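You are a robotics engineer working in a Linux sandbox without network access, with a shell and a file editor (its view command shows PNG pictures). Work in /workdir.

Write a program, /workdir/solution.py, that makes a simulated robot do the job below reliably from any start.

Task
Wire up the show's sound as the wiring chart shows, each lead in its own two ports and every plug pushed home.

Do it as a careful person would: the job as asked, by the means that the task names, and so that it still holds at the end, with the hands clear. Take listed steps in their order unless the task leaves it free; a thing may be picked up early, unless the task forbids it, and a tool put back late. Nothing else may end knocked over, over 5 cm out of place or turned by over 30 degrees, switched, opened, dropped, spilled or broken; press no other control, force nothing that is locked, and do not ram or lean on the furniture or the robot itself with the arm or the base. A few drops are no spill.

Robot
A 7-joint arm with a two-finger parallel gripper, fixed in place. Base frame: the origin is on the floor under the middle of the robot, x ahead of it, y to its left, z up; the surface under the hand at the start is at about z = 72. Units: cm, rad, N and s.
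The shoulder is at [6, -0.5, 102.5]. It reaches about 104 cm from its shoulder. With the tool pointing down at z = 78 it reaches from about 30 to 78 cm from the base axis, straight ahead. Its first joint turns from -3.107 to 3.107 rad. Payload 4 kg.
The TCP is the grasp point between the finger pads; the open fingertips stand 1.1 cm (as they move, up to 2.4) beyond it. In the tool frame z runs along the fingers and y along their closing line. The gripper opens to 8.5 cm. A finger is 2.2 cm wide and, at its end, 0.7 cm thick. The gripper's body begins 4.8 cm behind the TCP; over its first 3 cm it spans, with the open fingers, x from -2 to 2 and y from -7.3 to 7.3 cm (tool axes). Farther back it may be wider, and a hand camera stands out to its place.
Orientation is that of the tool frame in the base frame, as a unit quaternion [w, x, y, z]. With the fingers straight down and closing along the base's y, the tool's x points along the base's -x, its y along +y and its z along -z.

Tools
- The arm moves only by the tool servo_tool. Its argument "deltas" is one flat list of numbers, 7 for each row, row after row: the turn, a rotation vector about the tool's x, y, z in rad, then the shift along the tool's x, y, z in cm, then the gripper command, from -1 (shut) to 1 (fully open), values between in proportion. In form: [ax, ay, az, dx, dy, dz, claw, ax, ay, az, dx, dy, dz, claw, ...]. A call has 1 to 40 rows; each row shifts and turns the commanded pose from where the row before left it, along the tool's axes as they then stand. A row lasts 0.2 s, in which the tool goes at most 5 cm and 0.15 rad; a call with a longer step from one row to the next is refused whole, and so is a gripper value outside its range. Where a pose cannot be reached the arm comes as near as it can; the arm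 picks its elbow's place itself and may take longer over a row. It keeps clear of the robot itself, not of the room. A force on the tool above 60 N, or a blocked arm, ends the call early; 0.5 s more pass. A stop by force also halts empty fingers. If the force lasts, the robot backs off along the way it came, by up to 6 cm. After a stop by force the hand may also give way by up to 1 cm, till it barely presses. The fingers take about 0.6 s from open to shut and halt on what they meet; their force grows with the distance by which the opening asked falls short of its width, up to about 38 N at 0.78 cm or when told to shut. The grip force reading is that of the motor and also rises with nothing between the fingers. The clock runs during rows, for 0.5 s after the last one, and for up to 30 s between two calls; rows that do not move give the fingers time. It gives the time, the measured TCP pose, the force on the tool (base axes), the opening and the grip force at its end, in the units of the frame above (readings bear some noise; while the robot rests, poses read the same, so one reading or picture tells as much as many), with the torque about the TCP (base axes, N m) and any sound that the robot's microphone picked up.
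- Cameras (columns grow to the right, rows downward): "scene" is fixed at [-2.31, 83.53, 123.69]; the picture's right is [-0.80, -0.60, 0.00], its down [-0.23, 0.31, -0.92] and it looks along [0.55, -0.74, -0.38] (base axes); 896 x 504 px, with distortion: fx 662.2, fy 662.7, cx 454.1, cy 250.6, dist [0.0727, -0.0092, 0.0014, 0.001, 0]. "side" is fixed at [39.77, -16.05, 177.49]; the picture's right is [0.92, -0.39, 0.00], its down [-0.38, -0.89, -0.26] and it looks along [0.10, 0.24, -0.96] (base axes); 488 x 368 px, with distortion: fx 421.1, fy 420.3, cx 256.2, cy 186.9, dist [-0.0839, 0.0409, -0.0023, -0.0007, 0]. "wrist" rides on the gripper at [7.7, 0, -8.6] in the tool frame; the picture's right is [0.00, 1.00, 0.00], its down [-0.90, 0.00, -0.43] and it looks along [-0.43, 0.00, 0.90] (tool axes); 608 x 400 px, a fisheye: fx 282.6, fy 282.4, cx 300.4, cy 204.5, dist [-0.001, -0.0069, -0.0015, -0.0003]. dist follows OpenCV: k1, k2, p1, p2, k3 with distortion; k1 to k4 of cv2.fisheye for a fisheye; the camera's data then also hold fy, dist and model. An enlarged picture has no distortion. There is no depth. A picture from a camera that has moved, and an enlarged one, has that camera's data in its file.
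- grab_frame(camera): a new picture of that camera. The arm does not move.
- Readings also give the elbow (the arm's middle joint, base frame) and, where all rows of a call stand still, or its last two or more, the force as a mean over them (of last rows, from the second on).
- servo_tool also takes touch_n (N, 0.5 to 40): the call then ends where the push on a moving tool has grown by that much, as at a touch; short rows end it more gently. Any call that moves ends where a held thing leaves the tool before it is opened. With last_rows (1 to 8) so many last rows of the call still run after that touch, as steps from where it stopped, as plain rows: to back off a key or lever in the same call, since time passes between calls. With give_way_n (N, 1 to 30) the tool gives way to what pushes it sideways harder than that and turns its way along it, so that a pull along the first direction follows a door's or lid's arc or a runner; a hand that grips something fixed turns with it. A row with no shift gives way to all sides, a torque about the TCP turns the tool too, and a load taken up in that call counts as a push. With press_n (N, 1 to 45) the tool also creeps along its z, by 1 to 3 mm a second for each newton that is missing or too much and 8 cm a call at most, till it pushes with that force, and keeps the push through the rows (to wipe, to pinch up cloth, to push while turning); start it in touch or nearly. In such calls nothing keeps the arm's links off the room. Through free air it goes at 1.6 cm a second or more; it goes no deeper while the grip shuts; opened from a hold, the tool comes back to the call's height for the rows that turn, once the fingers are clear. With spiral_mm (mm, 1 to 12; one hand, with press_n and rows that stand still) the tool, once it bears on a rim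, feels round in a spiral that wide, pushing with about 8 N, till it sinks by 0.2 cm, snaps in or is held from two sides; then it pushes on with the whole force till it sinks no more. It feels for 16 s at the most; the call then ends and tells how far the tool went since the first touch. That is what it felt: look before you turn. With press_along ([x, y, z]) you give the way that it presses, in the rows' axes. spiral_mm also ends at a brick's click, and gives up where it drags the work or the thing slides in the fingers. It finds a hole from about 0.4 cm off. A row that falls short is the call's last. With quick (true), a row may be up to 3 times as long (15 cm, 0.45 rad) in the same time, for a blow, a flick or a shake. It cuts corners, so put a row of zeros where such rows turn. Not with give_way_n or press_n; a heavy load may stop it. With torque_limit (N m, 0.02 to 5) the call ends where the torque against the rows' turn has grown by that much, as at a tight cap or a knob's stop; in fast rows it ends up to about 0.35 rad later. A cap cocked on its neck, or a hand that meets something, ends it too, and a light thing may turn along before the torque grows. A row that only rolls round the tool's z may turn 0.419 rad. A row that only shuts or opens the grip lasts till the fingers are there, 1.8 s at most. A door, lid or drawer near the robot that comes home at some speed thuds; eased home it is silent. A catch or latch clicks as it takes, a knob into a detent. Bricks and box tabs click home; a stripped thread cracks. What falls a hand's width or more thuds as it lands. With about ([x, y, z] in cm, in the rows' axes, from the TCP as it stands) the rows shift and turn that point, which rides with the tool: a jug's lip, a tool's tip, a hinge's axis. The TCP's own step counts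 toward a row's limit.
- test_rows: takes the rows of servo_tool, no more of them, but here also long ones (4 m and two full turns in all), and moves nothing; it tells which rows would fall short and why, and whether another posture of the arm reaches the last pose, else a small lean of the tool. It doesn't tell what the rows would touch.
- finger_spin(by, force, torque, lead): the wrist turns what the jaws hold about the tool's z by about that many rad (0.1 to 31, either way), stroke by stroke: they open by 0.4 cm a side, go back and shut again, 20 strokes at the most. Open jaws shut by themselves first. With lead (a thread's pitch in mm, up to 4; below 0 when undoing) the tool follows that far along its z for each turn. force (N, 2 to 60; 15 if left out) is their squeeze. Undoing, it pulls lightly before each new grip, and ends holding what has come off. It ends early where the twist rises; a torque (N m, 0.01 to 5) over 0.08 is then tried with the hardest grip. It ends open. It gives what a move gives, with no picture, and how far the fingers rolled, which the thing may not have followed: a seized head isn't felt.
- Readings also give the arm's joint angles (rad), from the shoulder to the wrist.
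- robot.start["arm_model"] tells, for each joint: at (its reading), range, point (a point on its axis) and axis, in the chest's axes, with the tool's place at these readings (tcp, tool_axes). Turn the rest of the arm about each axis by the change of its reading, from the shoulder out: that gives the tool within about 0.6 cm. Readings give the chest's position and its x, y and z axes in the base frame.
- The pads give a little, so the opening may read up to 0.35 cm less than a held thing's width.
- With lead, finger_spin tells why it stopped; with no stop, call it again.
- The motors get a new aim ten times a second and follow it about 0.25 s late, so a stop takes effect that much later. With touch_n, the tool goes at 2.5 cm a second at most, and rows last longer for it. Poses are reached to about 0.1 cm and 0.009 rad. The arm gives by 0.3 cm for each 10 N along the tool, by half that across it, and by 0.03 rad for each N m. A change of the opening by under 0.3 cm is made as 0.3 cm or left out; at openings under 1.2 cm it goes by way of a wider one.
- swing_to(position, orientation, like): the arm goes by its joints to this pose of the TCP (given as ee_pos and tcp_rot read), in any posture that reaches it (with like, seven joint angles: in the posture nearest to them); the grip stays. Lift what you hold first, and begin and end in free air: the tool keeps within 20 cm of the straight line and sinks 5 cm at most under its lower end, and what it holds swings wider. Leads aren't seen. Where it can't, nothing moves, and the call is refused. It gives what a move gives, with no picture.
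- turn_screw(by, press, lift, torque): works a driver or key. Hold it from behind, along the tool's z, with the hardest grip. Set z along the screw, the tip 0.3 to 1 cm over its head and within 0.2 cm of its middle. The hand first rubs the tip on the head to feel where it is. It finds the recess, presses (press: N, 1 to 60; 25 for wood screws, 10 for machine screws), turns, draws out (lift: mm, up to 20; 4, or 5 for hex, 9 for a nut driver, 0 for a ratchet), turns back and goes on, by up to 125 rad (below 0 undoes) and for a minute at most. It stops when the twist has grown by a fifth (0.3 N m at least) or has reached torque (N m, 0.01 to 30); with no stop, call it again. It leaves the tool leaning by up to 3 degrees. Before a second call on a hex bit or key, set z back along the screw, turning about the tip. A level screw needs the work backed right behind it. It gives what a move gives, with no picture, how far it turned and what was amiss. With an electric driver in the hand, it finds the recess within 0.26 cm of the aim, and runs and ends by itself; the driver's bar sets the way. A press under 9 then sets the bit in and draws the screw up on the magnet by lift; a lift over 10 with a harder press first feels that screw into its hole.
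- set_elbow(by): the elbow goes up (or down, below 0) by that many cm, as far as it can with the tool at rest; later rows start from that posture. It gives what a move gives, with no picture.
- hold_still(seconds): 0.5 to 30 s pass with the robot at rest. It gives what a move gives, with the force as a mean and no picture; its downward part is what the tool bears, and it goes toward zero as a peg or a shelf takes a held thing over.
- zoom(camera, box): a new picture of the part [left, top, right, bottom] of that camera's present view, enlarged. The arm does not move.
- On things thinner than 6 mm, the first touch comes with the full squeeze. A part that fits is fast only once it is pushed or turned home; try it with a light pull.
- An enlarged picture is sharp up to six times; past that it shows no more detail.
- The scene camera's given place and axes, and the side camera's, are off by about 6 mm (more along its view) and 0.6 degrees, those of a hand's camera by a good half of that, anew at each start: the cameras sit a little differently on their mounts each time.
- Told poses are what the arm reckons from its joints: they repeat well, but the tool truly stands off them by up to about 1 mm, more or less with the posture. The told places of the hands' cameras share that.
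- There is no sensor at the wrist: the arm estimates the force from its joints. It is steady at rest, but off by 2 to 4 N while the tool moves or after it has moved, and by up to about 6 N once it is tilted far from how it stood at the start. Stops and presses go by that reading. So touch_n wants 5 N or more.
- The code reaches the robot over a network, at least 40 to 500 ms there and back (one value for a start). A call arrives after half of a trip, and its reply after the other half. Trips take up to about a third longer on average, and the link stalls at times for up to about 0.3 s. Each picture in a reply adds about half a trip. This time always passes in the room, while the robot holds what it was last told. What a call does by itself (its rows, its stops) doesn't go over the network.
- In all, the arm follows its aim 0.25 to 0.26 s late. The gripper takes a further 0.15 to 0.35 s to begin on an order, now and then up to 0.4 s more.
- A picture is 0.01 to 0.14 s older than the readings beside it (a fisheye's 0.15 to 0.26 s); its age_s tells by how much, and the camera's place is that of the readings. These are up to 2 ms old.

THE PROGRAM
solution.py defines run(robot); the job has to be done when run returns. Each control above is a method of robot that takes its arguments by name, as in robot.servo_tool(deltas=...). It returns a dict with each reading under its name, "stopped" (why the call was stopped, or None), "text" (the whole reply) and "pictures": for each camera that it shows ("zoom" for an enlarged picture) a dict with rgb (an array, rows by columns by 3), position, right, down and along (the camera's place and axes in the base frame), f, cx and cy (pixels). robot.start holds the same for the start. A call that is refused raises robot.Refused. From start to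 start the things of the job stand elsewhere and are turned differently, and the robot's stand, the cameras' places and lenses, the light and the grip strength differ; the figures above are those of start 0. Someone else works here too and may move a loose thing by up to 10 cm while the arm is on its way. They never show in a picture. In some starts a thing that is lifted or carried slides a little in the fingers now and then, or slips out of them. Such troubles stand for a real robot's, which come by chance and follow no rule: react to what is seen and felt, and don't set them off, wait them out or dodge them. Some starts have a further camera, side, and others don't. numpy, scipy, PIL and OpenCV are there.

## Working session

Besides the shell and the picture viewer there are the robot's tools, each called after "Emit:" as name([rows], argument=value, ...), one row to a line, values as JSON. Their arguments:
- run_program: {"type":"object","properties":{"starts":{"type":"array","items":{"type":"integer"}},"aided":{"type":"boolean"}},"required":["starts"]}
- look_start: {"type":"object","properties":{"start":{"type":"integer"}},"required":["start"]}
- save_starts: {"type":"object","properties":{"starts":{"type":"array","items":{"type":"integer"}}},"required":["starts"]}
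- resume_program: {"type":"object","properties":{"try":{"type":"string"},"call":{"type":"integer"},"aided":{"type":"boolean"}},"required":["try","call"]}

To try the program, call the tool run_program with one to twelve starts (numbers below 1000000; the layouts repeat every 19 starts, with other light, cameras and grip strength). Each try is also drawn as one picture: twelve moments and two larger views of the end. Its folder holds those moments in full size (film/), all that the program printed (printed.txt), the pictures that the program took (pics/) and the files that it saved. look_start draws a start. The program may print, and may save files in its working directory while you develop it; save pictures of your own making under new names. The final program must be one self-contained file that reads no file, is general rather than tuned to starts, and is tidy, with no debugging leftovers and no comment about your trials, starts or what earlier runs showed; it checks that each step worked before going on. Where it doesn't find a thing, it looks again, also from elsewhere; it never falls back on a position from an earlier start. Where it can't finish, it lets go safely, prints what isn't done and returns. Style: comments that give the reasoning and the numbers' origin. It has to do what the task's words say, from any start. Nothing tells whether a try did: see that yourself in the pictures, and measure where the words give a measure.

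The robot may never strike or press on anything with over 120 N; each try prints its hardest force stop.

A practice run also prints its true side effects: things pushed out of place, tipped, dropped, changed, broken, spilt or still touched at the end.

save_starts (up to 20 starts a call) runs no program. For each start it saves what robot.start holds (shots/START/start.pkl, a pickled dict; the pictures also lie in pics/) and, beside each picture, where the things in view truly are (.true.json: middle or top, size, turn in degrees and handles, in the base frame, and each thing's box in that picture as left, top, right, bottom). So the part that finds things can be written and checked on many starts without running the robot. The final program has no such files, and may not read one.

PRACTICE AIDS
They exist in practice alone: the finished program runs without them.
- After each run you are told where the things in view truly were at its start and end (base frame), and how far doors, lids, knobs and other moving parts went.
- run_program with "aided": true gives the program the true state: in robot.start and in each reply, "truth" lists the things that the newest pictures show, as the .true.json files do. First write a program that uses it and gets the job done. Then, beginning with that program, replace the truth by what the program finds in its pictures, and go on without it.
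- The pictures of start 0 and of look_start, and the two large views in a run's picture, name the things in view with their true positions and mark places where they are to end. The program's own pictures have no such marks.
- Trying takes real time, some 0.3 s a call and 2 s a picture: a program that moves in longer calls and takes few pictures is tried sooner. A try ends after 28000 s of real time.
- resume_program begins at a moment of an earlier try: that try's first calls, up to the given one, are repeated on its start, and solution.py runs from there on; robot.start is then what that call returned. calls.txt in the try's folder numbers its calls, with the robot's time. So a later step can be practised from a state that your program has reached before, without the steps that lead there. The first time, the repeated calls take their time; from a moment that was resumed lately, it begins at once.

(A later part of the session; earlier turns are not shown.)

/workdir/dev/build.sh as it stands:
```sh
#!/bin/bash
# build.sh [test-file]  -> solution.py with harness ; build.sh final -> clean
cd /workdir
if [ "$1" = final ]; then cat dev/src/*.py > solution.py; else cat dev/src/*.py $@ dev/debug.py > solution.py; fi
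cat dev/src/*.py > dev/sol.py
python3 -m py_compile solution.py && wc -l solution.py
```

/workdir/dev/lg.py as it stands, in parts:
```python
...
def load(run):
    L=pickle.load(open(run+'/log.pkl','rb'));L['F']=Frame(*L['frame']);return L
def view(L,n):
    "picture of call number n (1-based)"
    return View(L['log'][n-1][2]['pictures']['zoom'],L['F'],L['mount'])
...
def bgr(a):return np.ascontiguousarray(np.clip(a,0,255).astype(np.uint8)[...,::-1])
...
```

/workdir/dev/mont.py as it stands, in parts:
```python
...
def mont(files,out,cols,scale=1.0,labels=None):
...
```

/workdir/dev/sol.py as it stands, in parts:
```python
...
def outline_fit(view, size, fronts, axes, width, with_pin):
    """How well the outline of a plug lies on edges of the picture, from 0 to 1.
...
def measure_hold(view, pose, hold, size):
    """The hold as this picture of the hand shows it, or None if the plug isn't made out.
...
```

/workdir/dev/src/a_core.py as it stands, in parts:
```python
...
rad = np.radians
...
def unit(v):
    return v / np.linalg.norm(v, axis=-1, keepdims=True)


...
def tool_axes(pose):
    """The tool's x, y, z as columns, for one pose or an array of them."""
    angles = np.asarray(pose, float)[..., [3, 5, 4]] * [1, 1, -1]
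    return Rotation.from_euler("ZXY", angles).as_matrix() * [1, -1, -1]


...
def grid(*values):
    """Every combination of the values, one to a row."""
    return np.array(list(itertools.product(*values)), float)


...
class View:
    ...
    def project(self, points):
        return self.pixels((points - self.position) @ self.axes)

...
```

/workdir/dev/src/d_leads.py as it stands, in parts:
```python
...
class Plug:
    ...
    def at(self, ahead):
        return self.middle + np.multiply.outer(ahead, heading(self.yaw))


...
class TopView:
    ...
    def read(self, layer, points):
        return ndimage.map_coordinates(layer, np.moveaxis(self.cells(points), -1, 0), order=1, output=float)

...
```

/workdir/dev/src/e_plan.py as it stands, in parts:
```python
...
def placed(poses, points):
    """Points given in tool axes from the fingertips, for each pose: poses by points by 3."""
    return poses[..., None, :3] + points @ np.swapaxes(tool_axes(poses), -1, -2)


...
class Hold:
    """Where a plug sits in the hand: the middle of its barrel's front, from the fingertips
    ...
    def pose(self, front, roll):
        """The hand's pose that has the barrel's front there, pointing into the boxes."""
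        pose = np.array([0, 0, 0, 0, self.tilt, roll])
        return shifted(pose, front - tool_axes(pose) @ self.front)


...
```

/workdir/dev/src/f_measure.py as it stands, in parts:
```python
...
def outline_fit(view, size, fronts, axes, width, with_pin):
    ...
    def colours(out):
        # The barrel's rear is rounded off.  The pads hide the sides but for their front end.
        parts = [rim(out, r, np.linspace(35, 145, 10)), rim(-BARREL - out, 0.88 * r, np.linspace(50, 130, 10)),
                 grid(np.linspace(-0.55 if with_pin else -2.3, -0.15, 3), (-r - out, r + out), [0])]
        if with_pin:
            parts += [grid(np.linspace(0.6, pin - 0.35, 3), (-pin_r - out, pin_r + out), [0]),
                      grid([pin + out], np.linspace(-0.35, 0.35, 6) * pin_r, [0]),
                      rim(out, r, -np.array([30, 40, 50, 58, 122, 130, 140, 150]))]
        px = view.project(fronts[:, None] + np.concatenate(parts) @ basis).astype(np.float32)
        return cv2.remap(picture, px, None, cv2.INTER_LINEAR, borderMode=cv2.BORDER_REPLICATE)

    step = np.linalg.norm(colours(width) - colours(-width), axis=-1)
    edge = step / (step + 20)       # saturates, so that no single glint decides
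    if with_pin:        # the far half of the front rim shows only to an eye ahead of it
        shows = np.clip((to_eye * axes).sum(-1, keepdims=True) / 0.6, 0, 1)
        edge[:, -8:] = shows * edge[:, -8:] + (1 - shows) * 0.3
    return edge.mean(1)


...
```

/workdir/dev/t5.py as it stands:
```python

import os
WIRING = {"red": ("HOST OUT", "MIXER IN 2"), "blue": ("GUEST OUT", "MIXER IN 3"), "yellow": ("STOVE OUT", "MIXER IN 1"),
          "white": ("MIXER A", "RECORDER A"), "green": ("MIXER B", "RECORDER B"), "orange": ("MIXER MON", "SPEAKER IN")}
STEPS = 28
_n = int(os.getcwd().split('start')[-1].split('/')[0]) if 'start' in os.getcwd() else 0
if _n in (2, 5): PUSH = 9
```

Emit:
run_program(starts=[0,1,2,3,9,11])

```text
start 0: the program ran to its end; ended at 1632 s after 930 calls; force stops 0; side effects: none; picture: runs/016_start0/film.png
truly, at the start (base frame, cm): red lead middle [52.7, 39.7, 72.3]; red plug middle [48.4, 24.9, 72.6], turned 58.0 degrees; red plug middle [51.7, 25.0, 72.6], turned 168.0 degrees; blue lead middle [41.6, 34.3, 72.3]; blue plug middle [39.7, 19.3, 72.6], turned 171.0 degrees; blue plug middle [43.5, 19.2, 72.6], turned 133.0 degrees; yellow lead middle [57.7, 33.3, 72.4]; yellow plug middle [57.9, 18.3, 72.6], turned -177.0 degrees; yellow plug middle [61.4, 18.7, 72.6], turned -165.0 degrees; white lead middle [38.4, -9.6, 72.3]; white plug middle [39.9, 6.6, 72.7], turned -7.0 degrees; white plug middle [43.5, 5.2, 72.7], turned 30.0 degrees; green lead middle [59.2, -16.8, 72.3]; green plug middle [58.2, -1.0, 72.7], turned 160.0 degrees; green plug middle [62.0, -1.2, 72.7], turned 3.0 degrees; orange lead middle [45.3, -11.7, 72.3]
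truly, at the end (base frame, cm): red lead middle [49.5, 31.0, 73.6]; red plug middle [62.3, 16.9, 76.0], turned -116.0 degrees; red plug middle [62.3, 45.5, 76.0], turned -92.0 degrees; blue lead middle [50.4, 25.1, 74.1]; blue plug middle [62.3, 37.5, 76.0], turned -90.0 degrees; blue plug middle [62.3, 12.5, 76.0], turned -92.0 degrees; yellow lead middle [50.4, 30.6, 73.8]; yellow plug middle [62.3, 29.5, 76.0], turned -91.0 degrees; yellow plug middle [62.3, 21.3, 76.0], turned -90.0 degrees; white lead middle [49.0, -2.0, 73.9]; white plug middle [63.1, -10.8, 76.0], turned -85.0 degrees; white plug middle [63.1, 6.5, 76.0], turned 90.0 degrees; green lead middle [49.7, -7.7, 74.5]; green plug middle [63.1, -15.6, 76.0], turned 89.0 degrees; green plug middle [63.1, 2.1, 76.0], turned -81.0 degrees; orange lead middle [50.5, -13.5, 73.5]
All six leads are plugged in as the chart shows.

start 1: the program ran to its end; ended at 1870 s after 964 calls; force stops 0; side effects: none; picture: runs/016_start1/film.png
truly, at the start (base frame, cm): red lead middle [45.2, 68.8, 72.5]; red plug middle [37.6, 55.4, 72.6], turned -108.0 degrees; red plug middle [39.4, 55.7, 72.6], turned -140.0 degrees; blue lead middle [28.6, 58.6, 72.2]; blue plug middle [34.4, 44.7, 72.6], turned -150.0 degrees; blue plug middle [37.7, 46.6, 72.6], turned -150.0 degrees; yellow lead middle [42.7, 60.3, 72.3]; yellow plug middle [47.4, 45.9, 72.6], turned 30.0 degrees; yellow plug middle [50.7, 47.4, 72.6], turned 179.0 degrees; white lead middle [34.5, 18.8, 72.3]; white plug middle [29.9, 34.0, 72.7], turned 173.0 degrees; white plug middle [33.6, 34.6, 72.7], turned 16.0 degrees; green lead middle [45.7, 12.6, 72.4]; green plug middle [48.5, 28.4, 72.7], turned 172.0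 degrees; green plug middle [51.9, 26.8, 72.7], turned 166.0 degrees; orange lead middle [44.0, 19.0, 72.3]
truly, at the end (base frame, cm): red lead middle [40.4, 60.3, 74.2]; red plug middle [52.3, 75.4, 76.0], turned -90.0 degrees; red plug middle [52.3, 46.9, 76.0], turned -98.0 degrees; blue lead middle [40.3, 55.2, 74.2]; blue plug middle [52.3, 67.5, 76.0], turned -90.0 degrees; blue plug middle [52.3, 42.5, 76.0], turned -109.0 degrees; yellow lead middle [39.9, 59.4, 73.9]; yellow plug middle [52.3, 59.5, 76.0], turned -95.0 degrees; yellow plug middle [52.3, 51.3, 76.0], turned -90.0 degrees; white lead middle [39.0, 27.6, 73.9]; white plug middle [53.1, 19.2, 76.0], turned -79.0 degrees; white plug middle [53.1, 36.5, 76.0], turned 74.0 degrees; green lead middle [41.9, 17.2, 74.5]; green plug middle [53.1, 14.4, 76.0], turned 89.0 degrees; green plug middle [53.1, 32.1, 76.0], turned 66.0 degrees; orange lead middle [40.1, 15.1, 73.9]
All six leads are plugged in as the chart shows.

start 2: the program ran to its end; ended at 1806 s after 1035 calls; force stops 0; side effects: none; picture: runs/016_start2/film.png
truly, at the start (base frame, cm): red lead middle [63.2, -41.0, 72.3]; red plug middle [48.5, -37.2, 72.6], turned 45.0 degrees; red plug middle [48.1, -41.0, 72.6], turned 64.0 degrees; blue lead middle [58.8, -28.2, 72.3]; blue plug middle [43.7, -29.6, 72.6], turned 100.0 degrees; blue plug middle [44.5, -33.3, 72.6], turned 101.0 degrees; yellow lead middle [65.9, -50.4, 72.3]; yellow plug middle [51.8, -46.4, 72.6], turned -105.0 degrees; yellow plug middle [50.6, -49.9, 72.6], turned 59.0 degrees; white lead middle [12.5, -25.8, 71.4]; white plug middle [28.1, -29.0, 72.7], turned -111.0 degrees; white plug middle [26.7, -32.6, 72.7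], turned -111.0 degrees; green lead middle [24.3, -50.5, 72.3]; green plug middle [38.5, -47.4, 72.7], turned 110.0 degrees; green plug middle [40.2, -50.8, 72.7], turned -60.0 degrees; orange lead middle [10.3, -46.0, 72.3]
truly, at the end (base frame, cm): red lead middle [62.4, -45.6, 74.4]; red plug middle [75.5, -52.0, 76.0], turned -180.0 degrees; red plug middle [46.9, -52.3, 76.0], turned 173.0 degrees; blue lead middle [55.6, -39.7, 74.1]; blue plug middle [67.5, -52.1, 76.0], turned 180.0 degrees; blue plug middle [42.5, -52.0, 76.0], turned 174.0 degrees; yellow lead middle [61.8, -36.8, 73.0]; yellow plug middle [59.5, -51.8, 75.9], turned 8.0 degrees; yellow plug middle [50.5, -43.5, 72.6], turned -81.0 degrees; white lead middle [27.6, -39.2, 73.8]; white plug middle [19.2, -53.1, 76.0], turned 180.0 degrees; white plug middle [36.5, -53.1, 76.0], turned -180.0 degrees; green lead middle [21.7, -41.0, 74.0]; green plug middle [14.4, -53.1, 76.0], turned -2.0 degrees; green plug middle [32.1, -53.1, 76.0], turned -174.0 degrees; orange lead middle [15.3, -47.2, 74.4]
Not done: the red plug is not known to be home in HOST OUT; the blue plug is not known to be home in MIXER IN 3; the yellow plug is not known to be home in STOVE OUT; the yellow plug is not in MIXER IN 1.

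start 3: the program ran to its end; ended at 1334 s after 884 calls; force stops 0; side effects: none; picture: runs/016_start3/film.png
truly, at the start (base frame, cm): red lead middle [65.5, -29.2, 72.4]; red plug middle [50.5, -26.7, 72.6], turned 96.0 degrees; red plug middle [51.2, -31.9, 72.6], turned -80.0 degrees; blue lead middle [60.5, -27.1, 72.4]; blue plug middle [46.9, -20.3, 72.6], turned -116.0 degrees; blue plug middle [46.1, -23.8, 72.6], turned -110.0 degrees; yellow lead middle [67.8, -40.9, 72.3]; yellow plug middle [53.6, -37.8, 72.6], turned -104.0 degrees; yellow plug middle [52.4, -41.4, 72.6], turned 61.0 degrees; white lead middle [7.0, -19.9, 72.4]; white plug middle [23.3, -19.6, 72.7], turned -164.0 degrees; white plug middle [22.2, -23.0, 72.7], turned 113.0 degrees; green lead middle [18.3, -38.1, 72.3]; green plug middle [34.2, -37.9, 72.7], turned 67.0 degrees; green plug middle [33.8, -41.7, 72.7], turned -90.0 degrees; orange lead middle [17.3, -20.8, 72.3]
truly, at the end (base frame, cm): red lead middle [60.7, -31.5, 74.3]; red plug middle [46.9, -42.3, 76.0], turned -177.0 degrees; red plug middle [75.5, -42.3, 76.0], turned 0.0 degrees; blue lead middle [55.0, -30.5, 73.9]; blue plug middle [67.5, -42.3, 76.0], turned 179.0 degrees; blue plug middle [42.5, -42.3, 76.0], turned 178.0 degrees; yellow lead middle [59.1, -29.1, 73.5]; yellow plug middle [59.5, -42.3, 76.0], turned 3.0 degrees; yellow plug middle [51.3, -42.3, 76.0], turned 1.0 degrees; white lead middle [24.3, -29.3, 73.8]; white plug middle [36.5, -43.1, 76.0], turned -180.0 degrees; white plug middle [19.2, -43.1, 76.0], turned -180.0 degrees; green lead middle [19.7, -32.2, 74.1]; green plug middle [14.4, -43.1, 76.0], turned -178.0 degrees; green plug middle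 [32.1, -43.1, 76.0], turned -3.0 degrees; orange lead middle [18.0, -31.6, 73.8]
All six leads are plugged in as the chart shows.

start 9: the program ran to its end; ended at 1161 s after 690 calls; force stops 0; side effects: none; picture: runs/016_start9/film.png
truly, at the start (base frame, cm): red lead middle [53.9, 41.6, 72.3]; red plug middle [48.5, 27.4, 72.6], turned 114.0 degrees; red plug middle [52.2, 26.5, 72.6], turned 145.0 degrees; blue lead middle [45.8, 46.2, 72.3]; blue plug middle [39.8, 32.4, 72.6], turned 155.0 degrees; blue plug middle [43.4, 31.3, 72.6], turned 117.0 degrees; yellow lead middle [60.8, 41.2, 72.3]; yellow plug middle [56.8, 27.4, 72.6], turned -20.0 degrees; yellow plug middle [60.2, 25.9, 72.6], turned 145.0 degrees; white lead middle [38.1, 0.8, 72.3]; white plug middle [38.5, 16.7, 72.7], turned 1.0 degrees; white plug middle [42.2, 16.2, 72.7], turned -2.0 degrees; green lead middle [59.4, 0.2, 72.5]; green plug middle [57.8, 16.2, 72.7], turned -176.0 degrees; green plug middle [62.4, 15.7, 72.7], turned 177.0 degrees; orange lead middle [56.7, -3.0, 72.4]
truly, at the end (base frame, cm): red lead middle [57.2, 45.5, 73.8]; red plug middle [62.3, 55.5, 76.0], turned -90.0 degrees; red plug middle [62.3, 26.9, 76.0], turned -95.0 degrees; blue lead middle [50.3, 35.2, 74.0]; blue plug middle [62.3, 47.5, 76.0], turned 92.0 degrees; blue plug middle [62.3, 22.5, 76.0], turned 91.0 degrees; yellow lead middle [48.0, 35.1, 73.9]; yellow plug middle [62.3, 39.5, 76.0], turned 92.0 degrees; yellow plug middle [62.3, 31.3, 76.0], turned 84.0 degrees; white lead middle [49.0, 7.9, 73.8]; white plug middle [63.1, -0.8, 76.0], turned -73.0 degrees; white plug middle [63.1, 16.5, 76.0], turned 89.0 degrees; green lead middle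 [49.3, 3.0, 73.8]; green plug middle [63.1, -5.6, 76.0], turned 89.0 degrees; green plug middle [63.1, 12.1, 76.0], turned -69.0 degrees; orange lead middle [57.4, -9.5, 73.7]
All six leads are plugged in as the chart shows.

start 11: the program ran to its end; ended at 666 s after 524 calls; force stops 0; side effects: none; picture: runs/016_start11/film.png
truly, at the start (base frame, cm): red lead middle [21.7, 38.8, 72.4]; red plug middle [32.4, 28.1, 72.6], turned -157.0 degrees; red plug middle [35.3, 32.1, 72.6], turned -115.0 degrees; blue lead middle [32.2, 35.7, 72.3]; blue plug middle [38.6, 22.7, 72.6], turned -142.0 degrees; blue plug middle [42.5, 23.9, 72.6], turned 56.0 degrees; yellow lead middle [28.8, 49.2, 72.3]; yellow plug middle [36.8, 36.9, 72.6], turned 33.0 degrees; yellow plug middle [40.0, 38.8, 72.6], turned -150.0 degrees; white lead middle [50.5, 4.3, 72.4]; white plug middle [37.1, 12.9, 72.7], turned -128.0 degrees; white plug middle [39.5, 15.7, 72.7], turned -135.0 degrees; green lead middle [70.4, 8.7, 72.3]; green plug middle [57.4, 16.8, 72.7], turned -125.0 degrees; green plug middle [59.1, 20.2, 72.7], turned 67.0 degrees; orange lead middle [61.7, -2.3, 72.3]
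truly, at the end (base frame, cm): red lead middle [29.1, 39.2, 74.3]; red plug middle [26.0, 55.0, 76.0], turned 137.0 degrees; red plug middle [46.2, 34.8, 76.0], turned -47.0 degrees; blue lead middle [33.2, 38.2, 74.0]; blue plug middle [31.7, 49.3, 76.0], turned 151.0 degrees; blue plug middle [49.4, 31.7, 76.0], turned -45.0 degrees; yellow lead middle [27.8, 38.1, 74.4]; yellow plug middle [37.3, 43.7, 76.0], turned 136.0 degrees; yellow plug middle [43.1, 37.9, 76.0], turned -48.0 degrees; white lead middle [52.9, 11.1, 74.1]; white plug middle [66.4, 15.8, 76.0], turned 134.0 degrees; white plug middle [54.2, 28.0, 76.0], turned 134.0 degrees; green lead middle [63.9, 7.7, 75.0]; green plug middle [69.8, 12.4, 76.0], turned 135.0 degrees; green plug middle [57.3, 24.9, 76.0], turned -37.0 degrees; orange lead middle [59.8, 4.6, 73.6]
All six leads are plugged in as the chart shows.
```

```bash
cd /workdir; cat > dev/sum.sh <<'E'
#!/bin/bash
# sum.sh RUNDIR : compact decisions with call numbers
awk '/^  #/{split($1,a,"#"); n=a[2]; split($3,b,"[=/]"); if(b[1]=="t")t=b[2]; next} !/^(SCAN|costs|frame|counts|CHART True)/{ if($1=="GAP"){g=$(NF-1); if(g!="None" && g<0.11) next}; if($1=="HOLD" && $2>0.55 && $4<0.3) next; print "#" n, "t" t, $0}' $1/debug.txt | sed -E 's/\[ +/[/g; s/ +\]/]/g; s/  +/ /g; s/([0-9]\.[0-9])[0-9]/\1/g; s/\. / /g; s/\.\]/]/g' | cut -c1-${2:-130}
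E
for s in 0 1; do echo == $s; dev/sum.sh runs/016_start$s; done
```

```text
== 0
#57 t73 GRASP green RECORDER B [-5.2 -11.4] [-5.2 -11.9 0.6] [86.6 17 -9] 2.4 cost 0.4
#87 t123 SHIFT barrel green [-1.8 -12.7] 76.1 at [-2 -13.2 0.7] [-103.5 0 28] behind 0.7 cost 2.0 by [-7 0] 0.0
#114 t171 GRASP green MIXER B [-8.8 -12.8] [-8.9 -13.3 0.3] [77.4 17 0] 2.4 cost 0.0
#142 t218 GRASP yellow STOVE OUT [-5.6 8.9] [-5.6 9.4 0.5] [-85.9 17 6] 2.2 cost 0.3
#150 t231 HOLD 0.554186 change 0.9 tilt 26.0 [1.3 0 1.0]
#154 t254 NOSNAP [-1.2 -0.2 -0.3]
#157 t258 HOLD 0.506197 change 1.6 tilt 6.3 [1.7 0 0.0]
#157 t258 PUTBACK the port can't be reached with the plug held like this
#161 t267 TROUBLE the port can't be reached with the plug held like this
#180 t296 GRASP yellow STOVE OUT [-5.2 9.3] [-5.4 9.7 0.3] [-60.6 17 0] 2.2 cost 1.3
#215 t353 SHIFT barrel yellow [-2.0 9.1] -75.2 at [-2.2 9.2 0.6] [-77.7 0 28] behind 0.0 cost 1.3 by [-6 0] 0.0
#223 t369 TROUBLE the fingers are 0.0 cm apart, not 1.2
#242 t400 SHIFT barrel yellow [-1.8 9.4] -70.5 at [-2.1 10.0 0.6] [-75.8 0 28] behind 0.7 cost 2.9 by [-7 0] 0.0
#250 t415 TROUBLE the fingers are 0.0 cm apart, not 1.2
#268 t443 SHIFT cord yellow [-1.4 9.5] -71.4 at [-5.5 22.8 0.0] [97.5 0 -5] behind 13.9 cost 3.2 by [-13 0] 0.0
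#298 t500 GRASP yellow MIXER IN 1 [-9.7 9.1] [-9.8 9.5 0.3] [-73.6 17 0] 2.2 cost 0.0
#307 t516 HOLD 0.614645 change 0.8 tilt 24.8 [1.6 0 0.9]
#311 t538 NOSNAP [-1.2 -0.2 0]
#314 t542 HOLD 0.664821 change 1.4 tilt 7.0 [2.0 0 -0.0]
#314 t542 PUTBACK the port can't be reached with the plug held like this
#318 t551 TROUBLE the port can't be reached with the plug held like this
#335 t577 GRASP yellow MIXER IN 1 [-9.0 8.7] [-9.2 9.2 0.3] [-68.2 17 0] 2.2 cost 1.0
#344 t592 HOLD 0.634925 change 0.9 tilt 25.2 [1.4 0 0.9]
#348 t615 NOSNAP [-1.3 0.2 -0.1]
#351 t618 HOLD 0.6349565 change 1.4 tilt 6.9 [1.8 0 0]
#351 t618 PUTBACK the port can't be reached with the plug held like this
#355 t627 TROUBLE the port can't be reached with the plug held like this
#379 t664 GRASP yellow MIXER IN 1 [-8.3 8.8] [-8.5 9.2 0.3] [-64.5 17 0] 2.2 cost 1.9
#387 t677 HOLD 0.6455444 change 0.9 tilt 25.5 [1.4 0 0.9]
#391 t700 NOSNAP [-1.3 0.2 -0.3]
#394 t703 HOLD 0.656533 change 1.3 tilt 8.2 [1.8 0 0.0]
#394 t703 PUTBACK the port can't be reached with the plug held like this
#398 t712 TROUBLE the port can't be reached with the plug held like this
#414 t736 GRASP orange SPEAKER IN [-14.5 -7.0] [-14.7 -7.5 0.3] [71.2 17 0] 2.4 cost 0.0
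#443 t788 GRASP orange MIXER MON [-10.3 -7.7] [-10.5 -8.1 0.6] [62.9 17 -9] 2.4 cost 0.4
#451 t801 HOLD 0.73896 change 0.5 tilt 12.0 [1.8 0 0.3]
#451 t801 PUTBACK the port can't be reached with the plug held like this
#455 t810 TROUBLE the port can't be reached with the plug held like this
#480 t848 GRASP orange MIXER MON [-10.3 -7.8] [-10.5 -8.3 0.6] [63.6 17 -9] 2.4 cost 1.9
#488 t861 HOLD 0.7778137 change 0.3 tilt 14.3 [1.7 0 0.3]
#513 t901 SHIFT cord red [-19.1 14.0] -56.3 at [-21.3 17.2 -0.0] [123.6 0 0] behind 3.9 cost 1.3 by [5 -6] 0.0
#542 t954 GRASP red HOST OUT [-16.8 13.4] [-16.9 13.9 0.3] [-77.3 17 0] 2.2 cost 0.0
#547 t962 BACKOUT
#551 t969 HOLD 0.5573867 change 0.6 tilt 25.4 [1.6 0 0.6]
#553 t972 HOLD 0.529932 change 0.1 tilt 26.4 [1.5 0 0.7]
#555 t992 NOSNAP [-1.4 0.0 -0.4]
#558 t995 HOLD 0.5966947 change 0.9 tilt 15.2 [1.8 0 0.1]
#587 t1044 GRASP red MIXER IN 2 [-15.3 9.4] [-15.6 9.8 0.3] [-47.8 17 0] 2.2 cost 0.0
#617 t1093 GRASP white RECORDER A [-23.7 -3.9] [-23.8 -4.4 0.3] [79.2 17 0] 2.4 cost 0.0
#656 t1158 GRASP white MIXER A [-20.0 -6.0] [-20.2 -6.5 0.3] [66.5 17 0] 2.4 cost 0.0
#691 t1215 GRASP blue GUEST OUT [-24.5 9.0] [-24.7 9.5 0.3] [-65.5 17 0] 2.2 cost 0.0
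#726 t1272 GRASP blue MIXER IN 3 [-20.3 10.7] [-20.5 11.1 0.3] [-68.1 17 0] 2.2 cost 0.0
#757 t1322 GRASP yellow MIXER IN 1 [-8.8 10.9] [-9.1 11.6 0.3] [-65.1 17 0] 2.2 cost 1.3
#765 t1336 HOLD 0.614053 change 0.8 tilt 24.2 [1.8 0 0.9]
#769 t1358 NOSNAP [-1.2 0.2 0.0]
#772 t1362 HOLD 0.6887805 change 1.5 tilt 3.7 [2.1 0 -0.0]
#772 t1362 PUTBACK the port can't be reached with the plug held like this
#776 t1371 TROUBLE the port can't be reached with the plug held like this
#799 t1406 SHIFT barrel yellow [-9.0 10.9] -62.3 at [-9.0 10.8 0.2] [115.2 0 12] behind 0.0 cost 0.4 by [0 3] 0.0
#824 t1447 GRASP yellow MIXER IN 1 [-8.7 13.4] [-8.9 13.8 0.3] [-69.2 17 0] 2.2 cost 0.4
#832 t1460 HOLD 0.6885527 change 0.9 tilt 25.6 [1.3 0 1]
#836 t1483 NOSNAP [-1.3 0.2 -0.2]
#839 t1487 HOLD 0.6269146 change 1.4 tilt 7.2 [1.8 0 0.0]
#839 t1487 PUTBACK the port can't be reached with the plug held like this
#843 t1496 TROUBLE the port can't be reached with the plug held like this
#868 t1535 GRASP yellow MIXER IN 1 [-8.7 13.1] [-8.9 13.5 0.3] [-67.0 17 0] 2.2 cost 1.9
#877 t1550 HOLD 0.6526205 change 0.9 tilt 25.3 [1.5 0 0.9]
#881 t1573 NOSNAP [-1.5 0.2 -0.1]
#884 t1576 HOLD 0.685134 change 1.2 tilt 11.4 [1.9 0 0.1]
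== 1
#57 t76 GRASP green RECORDER B [-5.0 -12.1] [-5.1 -12.6 0.6] [82.6 17 -9] 2.4 cost 0.4
#84 t121 SHIFT barrel green [-1.7 -13.8] 77.0 at [-1.9 -14.4 0.8] [77.3 7 -28] behind 0.7 cost 2.3 by [-6 15] 0.0
#111 t172 GRASP green MIXER B [-7.6 1.0] [-7.7 0.5 0.3] [81.4 17 0] 2.4 cost 0.0
#143 t226 GRASP yellow STOVE OUT [-6.2 6.5] [-6.4 6.9 0.3] [-66.9 17 0] 2.2 cost 0.0
#171 t274 SHIFT barrel yellow [-2.9 8.2] -63.9 at [-2.9 8.2 0.5] [116.1 0 -24] behind 0.0 cost 1.0 by [-5 0] 0.0
#195 t315 GRASP yellow MIXER IN 1 [-7.9 8.2] [-8.1 8.6 0.3] [-66.8 17 0] 2.2 cost 0.0
#203 t329 HOLD 0.666135 change 0.6 tilt 23.5 [1.7 0 0.8]
#207 t351 NOSNAP [-1.2 -0.0 -0.0]
#210 t355 HOLD 0.609069 change 1.4 tilt 5.9 [1.9 0 -0.0]
#210 t355 PUTBACK the port can't be reached with the plug held like this
#214 t364 TROUBLE the port can't be reached with the plug held like this
#235 t402 GRASP yellow MIXER IN 1 [-8.1 8.3] [-8.3 8.7 0.3] [-65.6 17 0] 2.2 cost 1.4
#244 t418 HOLD 0.654035 change 0.7 tilt 24.0 [1.5 0 0.8]
#248 t441 NOSNAP [-1.4 0.0 -0.4]
#253 t464 NOSNAP [-1.5 0.1 0.6]
#255 t468 PUTBACK the pin did not find the hole
#259 t476 TROUBLE the pin did not find the hole
#273 t498 SHIFT barrel yellow [-8.3 8.2] -64.5 at [-8.3 8.2 -0.0] [115.4 0 0] behind 0.0 cost 0.3 by [0 -2] 0.0
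#301 t546 GRASP yellow MIXER IN 1 [-8.5 6.5] [-8.7 7.0 0.3] [-65.1 17 0] 2.2 cost 1.1
#309 t559 HOLD 0.6551695 change 0.7 tilt 23.9 [1.5 0 0.8]
#314 t583 NOSNAP [-1.4 0 -0.4]
#317 t587 HOLD 0.6225175 change 0.8 tilt 14.0 [1.8 0 0.2]
#319 t590 HOLD 0.644249 change 1.0 tilt 24.2 [1.4 0 0.9]
#323 t613 NOSNAP [-1.5 -0.0 0.6]
#325 t616 PUTBACK the pin did not find the hole
#329 t625 TROUBLE the pin did not find the hole
#348 t658 SHIFT barrel yellow [-8.7 6.7] -64.5 at [-8.6 6.7 -0.0] [-63.4 0 0] behind 0.0 cost 1.0 by [0 -2] 0.0
#380 t717 GRASP orange SPEAKER IN [-13.7 -6.0] [-13.6 -6.5 0.3] [99.5 17 0] 2.0 cost 0.4
#416 t782 GRASP orange MIXER MON [-12.5 -23.2] [-12.4 -23.7 0.6] [100.7 17 -9] 2.4 cost 0.4
#424 t796 HOLD 0.7796066 change 0.3 tilt 18.3 [1.4 0 0.4]
#453 t851 GRASP blue GUEST OUT [-19.1 5.2] [-19.3 5.6 0.3] [-59.4 17 0] 2.2 cost 0.0
#489 t916 GRASP blue MIXER IN 3 [-17.1 9.1] [-17.4 9.5 0.3] [-55.8 17 0] 2.2 cost 0.0
#525 t979 SHIFT barrel red [-17.4 17.4] -102.7 at [-17.1 18.0 0.8] [84.8 -7 -28] behind 0.7 cost 2.9 by [0 -8] 45.0
#533 t996 TROUBLE the fingers are 0.3 cm apart, not 1.2
#547 t1017 SHIFT barrel red [-15.9 17.0] -99.6 at [-15.9 16.9 0.2] [75.9 0 12] behind 0.0 cost 1.2 by [-1 -8] 45.0
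#552 t1026 TROUBLE a finger came down on something
#573 t1064 SHIFT barrel red [-18.1 17.6] -113.1 at [-18.1 17.6 0.3] [70.0 0 -16] behind 0.0 cost 1.9 by [-2 3] 90.0
#602 t1121 GRASP red HOST OUT [-19.9 19.0] [-20.2 19.4 0.5] [-56.9 17 6] 2.2 cost 0.4
#612 t1145 NOSNAP [0.0 0.4 -0.6]
#617 t1152 GAP HOST OUT 0.2 0.786457
#622 t1172 REAR True
#646 t1211 SHIFT barrel red [-15.0 16.7] -82.4 at [-14.8 16.0 0.0] [97.8 0 -4] behind -0.7 cost 1.4 by [-3 -7] 30.0
#675 t1268 GRASP red MIXER IN 2 [-18.2 9.8] [-18.2 10.3 0.3] [-82.1 17 0] 2.2 cost 0.3
#711 t1331 GRASP white RECORDER A [-23.4 -6.5] [-23.3 -7.0 0.3] [99.9 17 0] 2.4 cost 0.0
#746 t1397 GRASP white MIXER A [-19.6 -5.9] [-19.5 -6.4 0.3] [99.9 17 0] 2.4 cost 0.0
#754 t1411 HOLD 0.6195604 change 1.0 tilt 25.3 [1.3 0 0.6]
#758 t1433 NOSNAP [-2.7 -0.0 0.0]
#761 t1437 HOLD 0.690691 change 1.7 tilt 3.8 [1.5 0 0.1]
#761 t1437 PUTBACK the port can't be reached with the plug held like this
#765 t1447 TROUBLE the port can't be reached with the plug held like this
#782 t1477 GRASP white MIXER A [-19.4 -5.0] [-19.3 -5.5 0.3] [113.0 17 0] 2.4 cost 1.0
#807 t1520 SHIFT cord yellow [-9.2 6.3] -66.0 at [-12.2 16.7 -0.0] [102.9 0 0] behind 10.9 cost 2.1 by [-11 -3] 0.0
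#829 t1562 GRASP yellow MIXER IN 1 [-13.2 5.2] [-13.6 5.5 0.3] [-36.2 17 0] 2.2 cost 0.0
#837 t1575 HOLD 0.6844026 change 0.7 tilt 24.1 [1.5 0 0.8]
#841 t1598 NOSNAP [-1.4 0.0 -0.3]
#844 t1601 HOLD 0.503097 change 0.3 tilt 24.4 [1.3 0 1.0]
#848 t1624 NOSNAP [-1.5 -0.5 -0.1]
#850 t1627 PUTBACK the pin did not find the hole
#854 t1635 TROUBLE the pin did not find the hole
#875 t1672 GRASP yellow MIXER IN 1 [-13.4 5.5] [-13.8 5.7 0.3] [-35.5 17 0] 2.2 cost 1.3
#884 t1687 HOLD 0.687802 change 0.6 tilt 23.9 [1.5 0 0.7]
#888 t1710 NOSNAP [-1.4 -0.0 -0.3]
#893 t1733 NOSNAP [-1.5 0.0 0.5]
#895 t1737 PUTBACK the pin did not find the hole
#899 t1744 TROUBLE the pin did not find the hole
#911 t1763 SHIFT barrel yellow [-13.6 5.6] -34.7 at [-13.5 5.5 -0.0] [144.8 0 0] behind 0.0 cost 0.3 by [0 -2] 0.0
#939 t1811 GRASP yellow MIXER IN 1 [-13.6 4.0] [-14 4.3 0.3] [-42.2 17 0] 2.2 cost 1.6
#947 t1824 HOLD 0.600641 change 0.6 tilt 23.3 [1.6 0 0.7]
#951 t1847 NOSNAP [-1.4 0.3 -0.3]
#954 t1850 HOLD 0.664183 change 1.0 tilt 11.9 [2.0 0 0.1]
```

```bash
cd /workdir; cat > dev/fit3.py <<'E'
from off1 import *
def pts(v,pose,h,size):
    r,pr,pin=size;A=tool_axes(pose);f=pose[:3]+A@h.front;ax=A@(h.at(1)-h.front)
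    side=unit(np.cross(ax,v.position-f));B=np.stack([ax,side,np.cross(side,ax)])
    t=np.linspace(0,2*np.pi,24);t2=np.linspace(.5,2.6,8)
    P=np.r_[np.c_[0*t,r*np.cos(t),r*np.sin(t)],np.c_[0*t2-2.8,.88*r*np.cos(t2),.88*r*np.sin(t2)],grid(np.linspace(0,pin,5),(-pr,pr),[0])]
    return v.project(f+P@B)
def show(run,n):
    L=load(run)
    m,k=[(m,k) for kd,m,k in L['notes'] if kd=='hand' and m<n][-1];v=view(L,m+1)
    h=Hold(k['hold']['front'],k['hold']['tilt']);size=k['plug']['size']
    im=bgr(255*(v.rgb/255.)**0.6);g=measure_hold(v,k['pose'],h,size);out=[]
    for hh,c in((h,(0,255,0)),(g,(255,0,255))):
        i=im.copy()
        if hh:
            for q in pts(v,k['pose'],hh,size):cv2.circle(i,tuple(np.round(q*8).astype(int)),10,c,-1,cv2.LINE_AA,3)
        w=i.shape[1]//2;out.append(i[:,w-110:w+110])
    return np.hstack(out)
if __name__=='__main__':
    a=sys.argv[1:];mont([show('runs/016_start'+x.split(':')[0],int(x.split(':')[1])) for x in a],'dev/m1.png',3,1.0,a)
E
python3 dev/fit3.py 0:150 0:307 0:314 1:203 1:754 1:424
```

```text
(no output)
```

View /workdir/dev/m1.png

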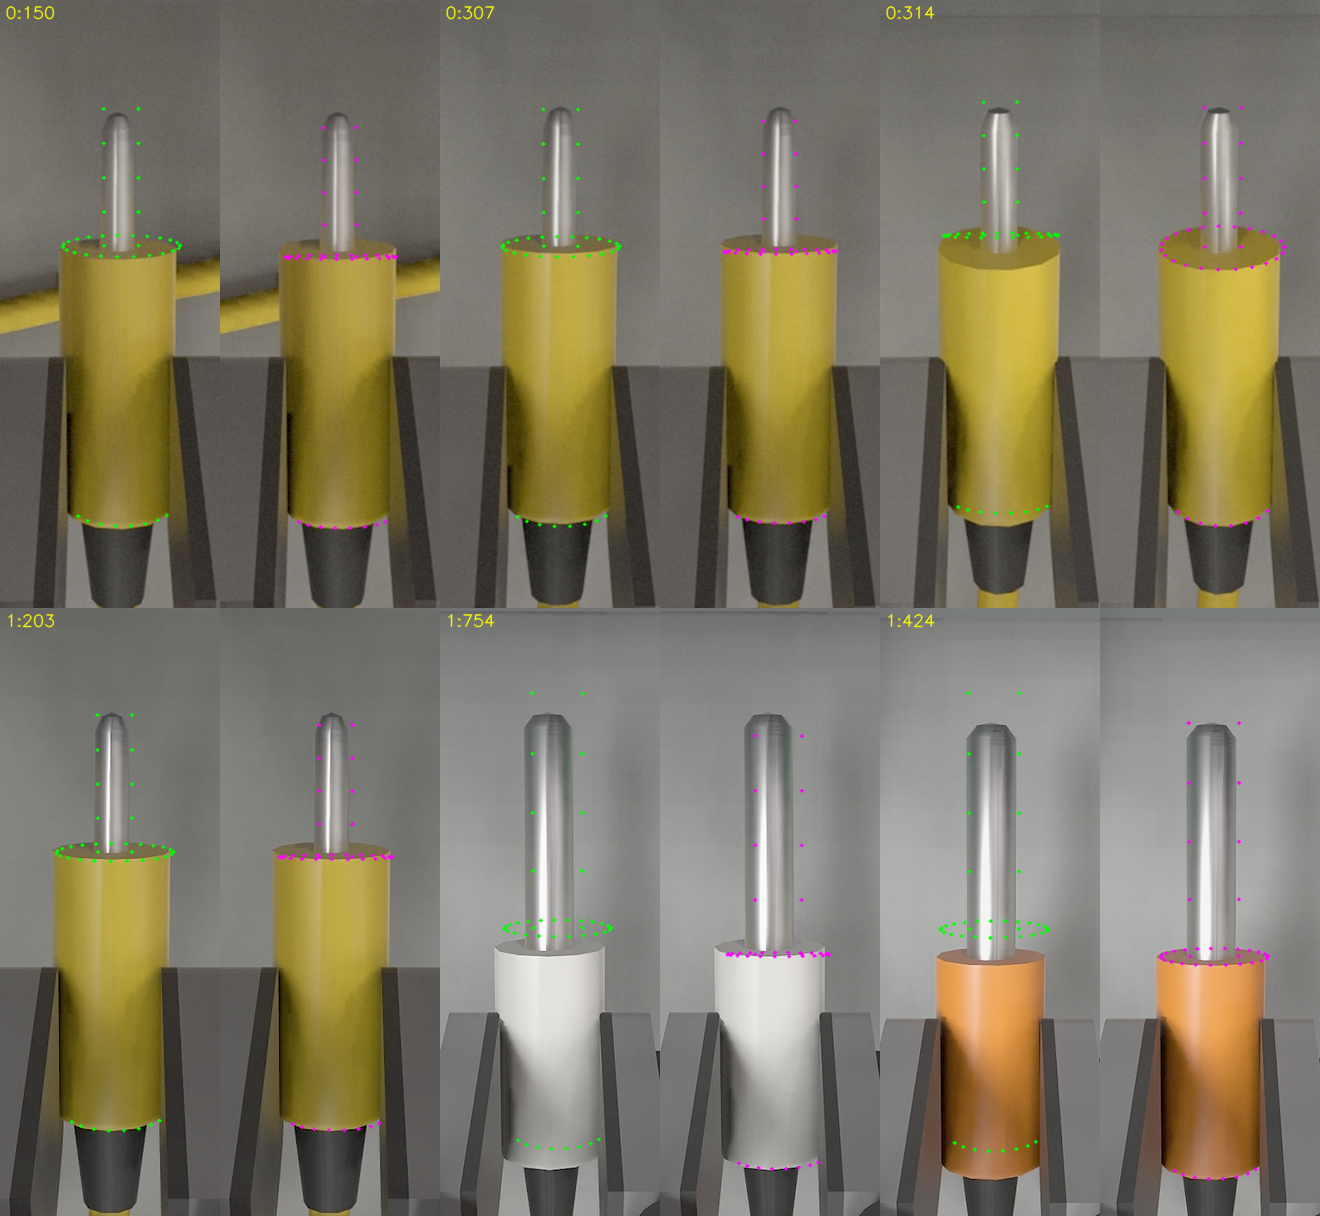

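```bash
cd /workdir; python3 - <<'E'
p='dev/src/f_measure.py';s=open(p).read()
s=s.replace('''                 grid(np.linspace(-0.55 if with_pin else -2.3, -0.15, 3), (-r - out, r + out), [0])]''',
'''                 grid(np.linspace(-0.55 if with_pin else -2.3, -0.1, 5), (-r - out, r + out), [0])]''')
s=s.replace('''    if with_pin:        # the far half of the front rim shows only to an eye ahead of it
        shows = np.clip((to_eye * axes).sum(-1, keepdims=True) / 0.6, 0, 1)
''','''    if with_pin:
        # The far half of the front rim is an edge of its own only to an eye well ahead of it.
        shows = np.clip((to_eye * axes).sum(-1, keepdims=True) / 0.6 - 1, 0, 1)
''')
open(p,'w').write(s)
E
dev/build.sh dev/t5.py
cat > dev/mkhands.py <<'E'
from off1 import *
H=[]
for r in sys.argv[1:]:
    L=load(r);last=None
    for kd,m,k in L['notes']:
        if kd=='hand' and k['pose'][2]>2.5:
            key=tuple(k['plug']['middle']);first=key!=last;last=key
            nxt=[l for l in L['log'][m:m+5] if 'press_n' in l[1]]
            H.append(dict(id='%s:%d'%(r[6:8]+'s'+r.split('start')[1],m+1),view=view(L,m+1),pose=k['pose'],hold=Hold(k['hold']['front'],k['hold']['tilt']),size=k['plug']['size'],colour=k['plug']['colour'],first=first,snap=bool(nxt) and 'snap' in nxt[0][2]['text']))
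pickle.dump(H,open('dev/hands.pkl','wb'));print(len(H))
E
python3 dev/mkhands.py runs/016_start* runs/014_start{0,2,3,11}
cat > dev/fit4.py <<'E'
from fit3 import *
H=[h for h in pickle.load(open('dev/hands.pkl','rb')) if h['first']];R=[];ims=[];lab=[]
for k in H:
    g=measure_hold(k['view'],k['pose'],k['hold'],k['size']);h=k['hold']
    if g is None:print(k['id'],'none',round(sol.FIT,2));continue
    d=g.at(k['size'][2])-h.at(k['size'][2]);dz=d[0]*np.sin(h.tilt)-d[2]*np.cos(h.tilt);dt=np.degrees(g.tilt-h.tilt)
    R.append((sol.FIT,dz,dt))
    if abs(dz)>0.3 or abs(dt)>3.5:
        print(k['id'],k['colour'][0],'q%.2f dz%.2f dt%.0f t%.0f'%(sol.FIT,dz,dt,np.degrees(h.tilt)),end=' | ')
        im=bgr(255*(k['view'].rgb/255.)**0.6)
        for q in pts(k['view'],k['pose'],g,k['size']):cv2.circle(im,tuple(np.round(q*8).astype(int)),10,(255,0,255),-1,cv2.LINE_AA,3)
        w=im.shape[1]//2;ims.append(im[:,w-100:w+100]);lab.append(k['id'])
R=np.array(R);print('\n',len(R),np.percentile(R,[2,10,50,90,98],axis=0).T.round(2))
if ims:mont(ims[:16],'dev/m1.png',8,0.9,lab)
E
python3 dev/fit4.py
```

```text
1695 solution.py
217
16s0:307 y q0.59 dz-0.63 dt7 t17 | 16s0:344 y q0.59 dz-0.77 dt8 t17 | 16s0:387 y q0.60 dz-0.71 dt7 t17 | 16s0:451 o q0.78 dz0.53 dt-5 t17 | 16s0:488 o q0.77 dz0.36 dt-3 t17 | 16s0:765 y q0.59 dz-0.54 dt6 t17 | 16s0:832 y q0.60 dz-0.80 dt8 t17 | 16s0:877 y q0.61 dz-0.84 dt8 t17 | 16s2:881 y q0.55 dz-0.19 dt4 t20 | 16s2:968 y q0.58 dz-0.88 dt8 t17 | 16s3:219 y q0.60 dz-0.69 dt7 t17 | 16s3:625 w q0.75 dz0.34 dt-1 t17 | 16s3:706 y q0.57 dz-0.61 dt7 t17 | 16s3:805 y q0.58 dz-0.72 dt7 t17 | 16s3:840 y q0.67 dz-0.22 dt6 t17 | 16s9:327 y q0.67 dz-0.11 dt4 t17 | 14s3:220 y q0.63 dz-0.47 dt22 t14 | 14s3:548 none 0.43
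14s11:315 g q0.69 dz-0.38 dt9 t14 | 14s11:349 g q0.71 dz-0.39 dt9 t14 | 14s11:535 o q0.82 dz0.33 dt-3 t14 | 
 148 [[ 0.58  0.61  0.68  0.77  0.8 ]
 [-0.77 -0.2  -0.05  0.03  0.33]
 [-2.28  0.11  0.6   3.78  8.  ]]
```

```bash
cd /workdir; cat > dev/fit5.py <<'E'
from fit3 import *
H={h['id']:h for h in pickle.load(open('dev/hands.pkl','rb'))}
ims=[]
for i in sys.argv[1:]:
    k=H[i];v=k['view'];h=k['hold'];pose=k['pose'];axes=tool_axes(pose)
    sight = unit((pose[:3] - v.position) @ axes + h.front) * [1, 0, 1];ways = np.array([h.at(1) - h.front, sight, (0, 1, 0)]);out=[]
    for dt in range(-6,13,2):
        T=grid(np.arange(-.4,.4,.02),np.arange(-.9,.9,.06),np.arange(-.08,.081,.02),[rad(dt)],[0]);t=h.tilt+T[:,3]
        f=outline_fit(v,k['size'],placed(pose,h.front+T[:,:3]@ways),np.c_[np.cos(t),T[:,4],np.sin(t)]@axes.T,0.02,True)
        out.append('%d:%.2f(%.1f)'%(dt,f.max(),T[f.argmax(),1]))
    print(i,' '.join(out))
    im=bgr(v.rgb);p=v.project(placed(pose,h.front[None]))[0].astype(int);ims.append(cv2.resize(im[p[1]-40:p[1]+40,p[0]-75:p[0]+75],None,fx=3,fy=3))
mont(ims,'dev/m1.png',3,1,sys.argv[1:])
E
python3 dev/fit5.py 16s0:344 16s0:832 16s3:219 16s0:150 14s11:315 16s3:840
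```

```text
16s0:344 -6:0.50(-0.2) -4:0.51(-0.2) -2:0.60(-0.1) 0:0.65(-0.1) 2:0.64(0.1) 4:0.58(0.2) 6:0.58(0.4) 8:0.59(0.5) 10:0.60(0.7) 12:0.59(0.8)
16s0:832 -6:0.50(-0.2) -4:0.50(-0.0) -2:0.61(-0.1) 0:0.65(-0.0) 2:0.64(0.1) 4:0.59(0.3) 6:0.58(0.4) 8:0.59(0.6) 10:0.60(0.7) 12:0.59(0.8)
16s3:219 -6:0.50(-0.1) -4:0.52(-0.1) -2:0.62(-0.0) 0:0.66(0.1) 2:0.66(0.1) 4:0.60(0.2) 6:0.60(0.6) 8:0.60(0.7) 10:0.60(0.8) 12:0.60(0.8)
16s0:150 -6:0.48(-0.2) -4:0.48(-0.2) -2:0.56(-0.1) 0:0.60(-0.0) 2:0.58(0.1) 4:0.54(0.3) 6:0.52(0.4) 8:0.52(0.7) 10:0.53(0.7) 12:0.53(0.8)
14s11:315 -6:0.54(-0.4) -4:0.55(-0.3) -2:0.56(-0.2) 0:0.58(-0.2) 2:0.59(-0.1) 4:0.59(-0.1) 6:0.59(-0.1) 8:0.67(-0.1) 10:0.67(-0.1) 12:0.64(-0.1)
16s3:840 -6:0.49(-0.0) -4:0.51(0.2) -2:0.51(0.2) 0:0.52(0.4) 2:0.57(-0.0) 4:0.64(0.1) 6:0.65(0.1) 8:0.61(0.1) 10:0.60(0.4) 12:0.59(0.4)
```

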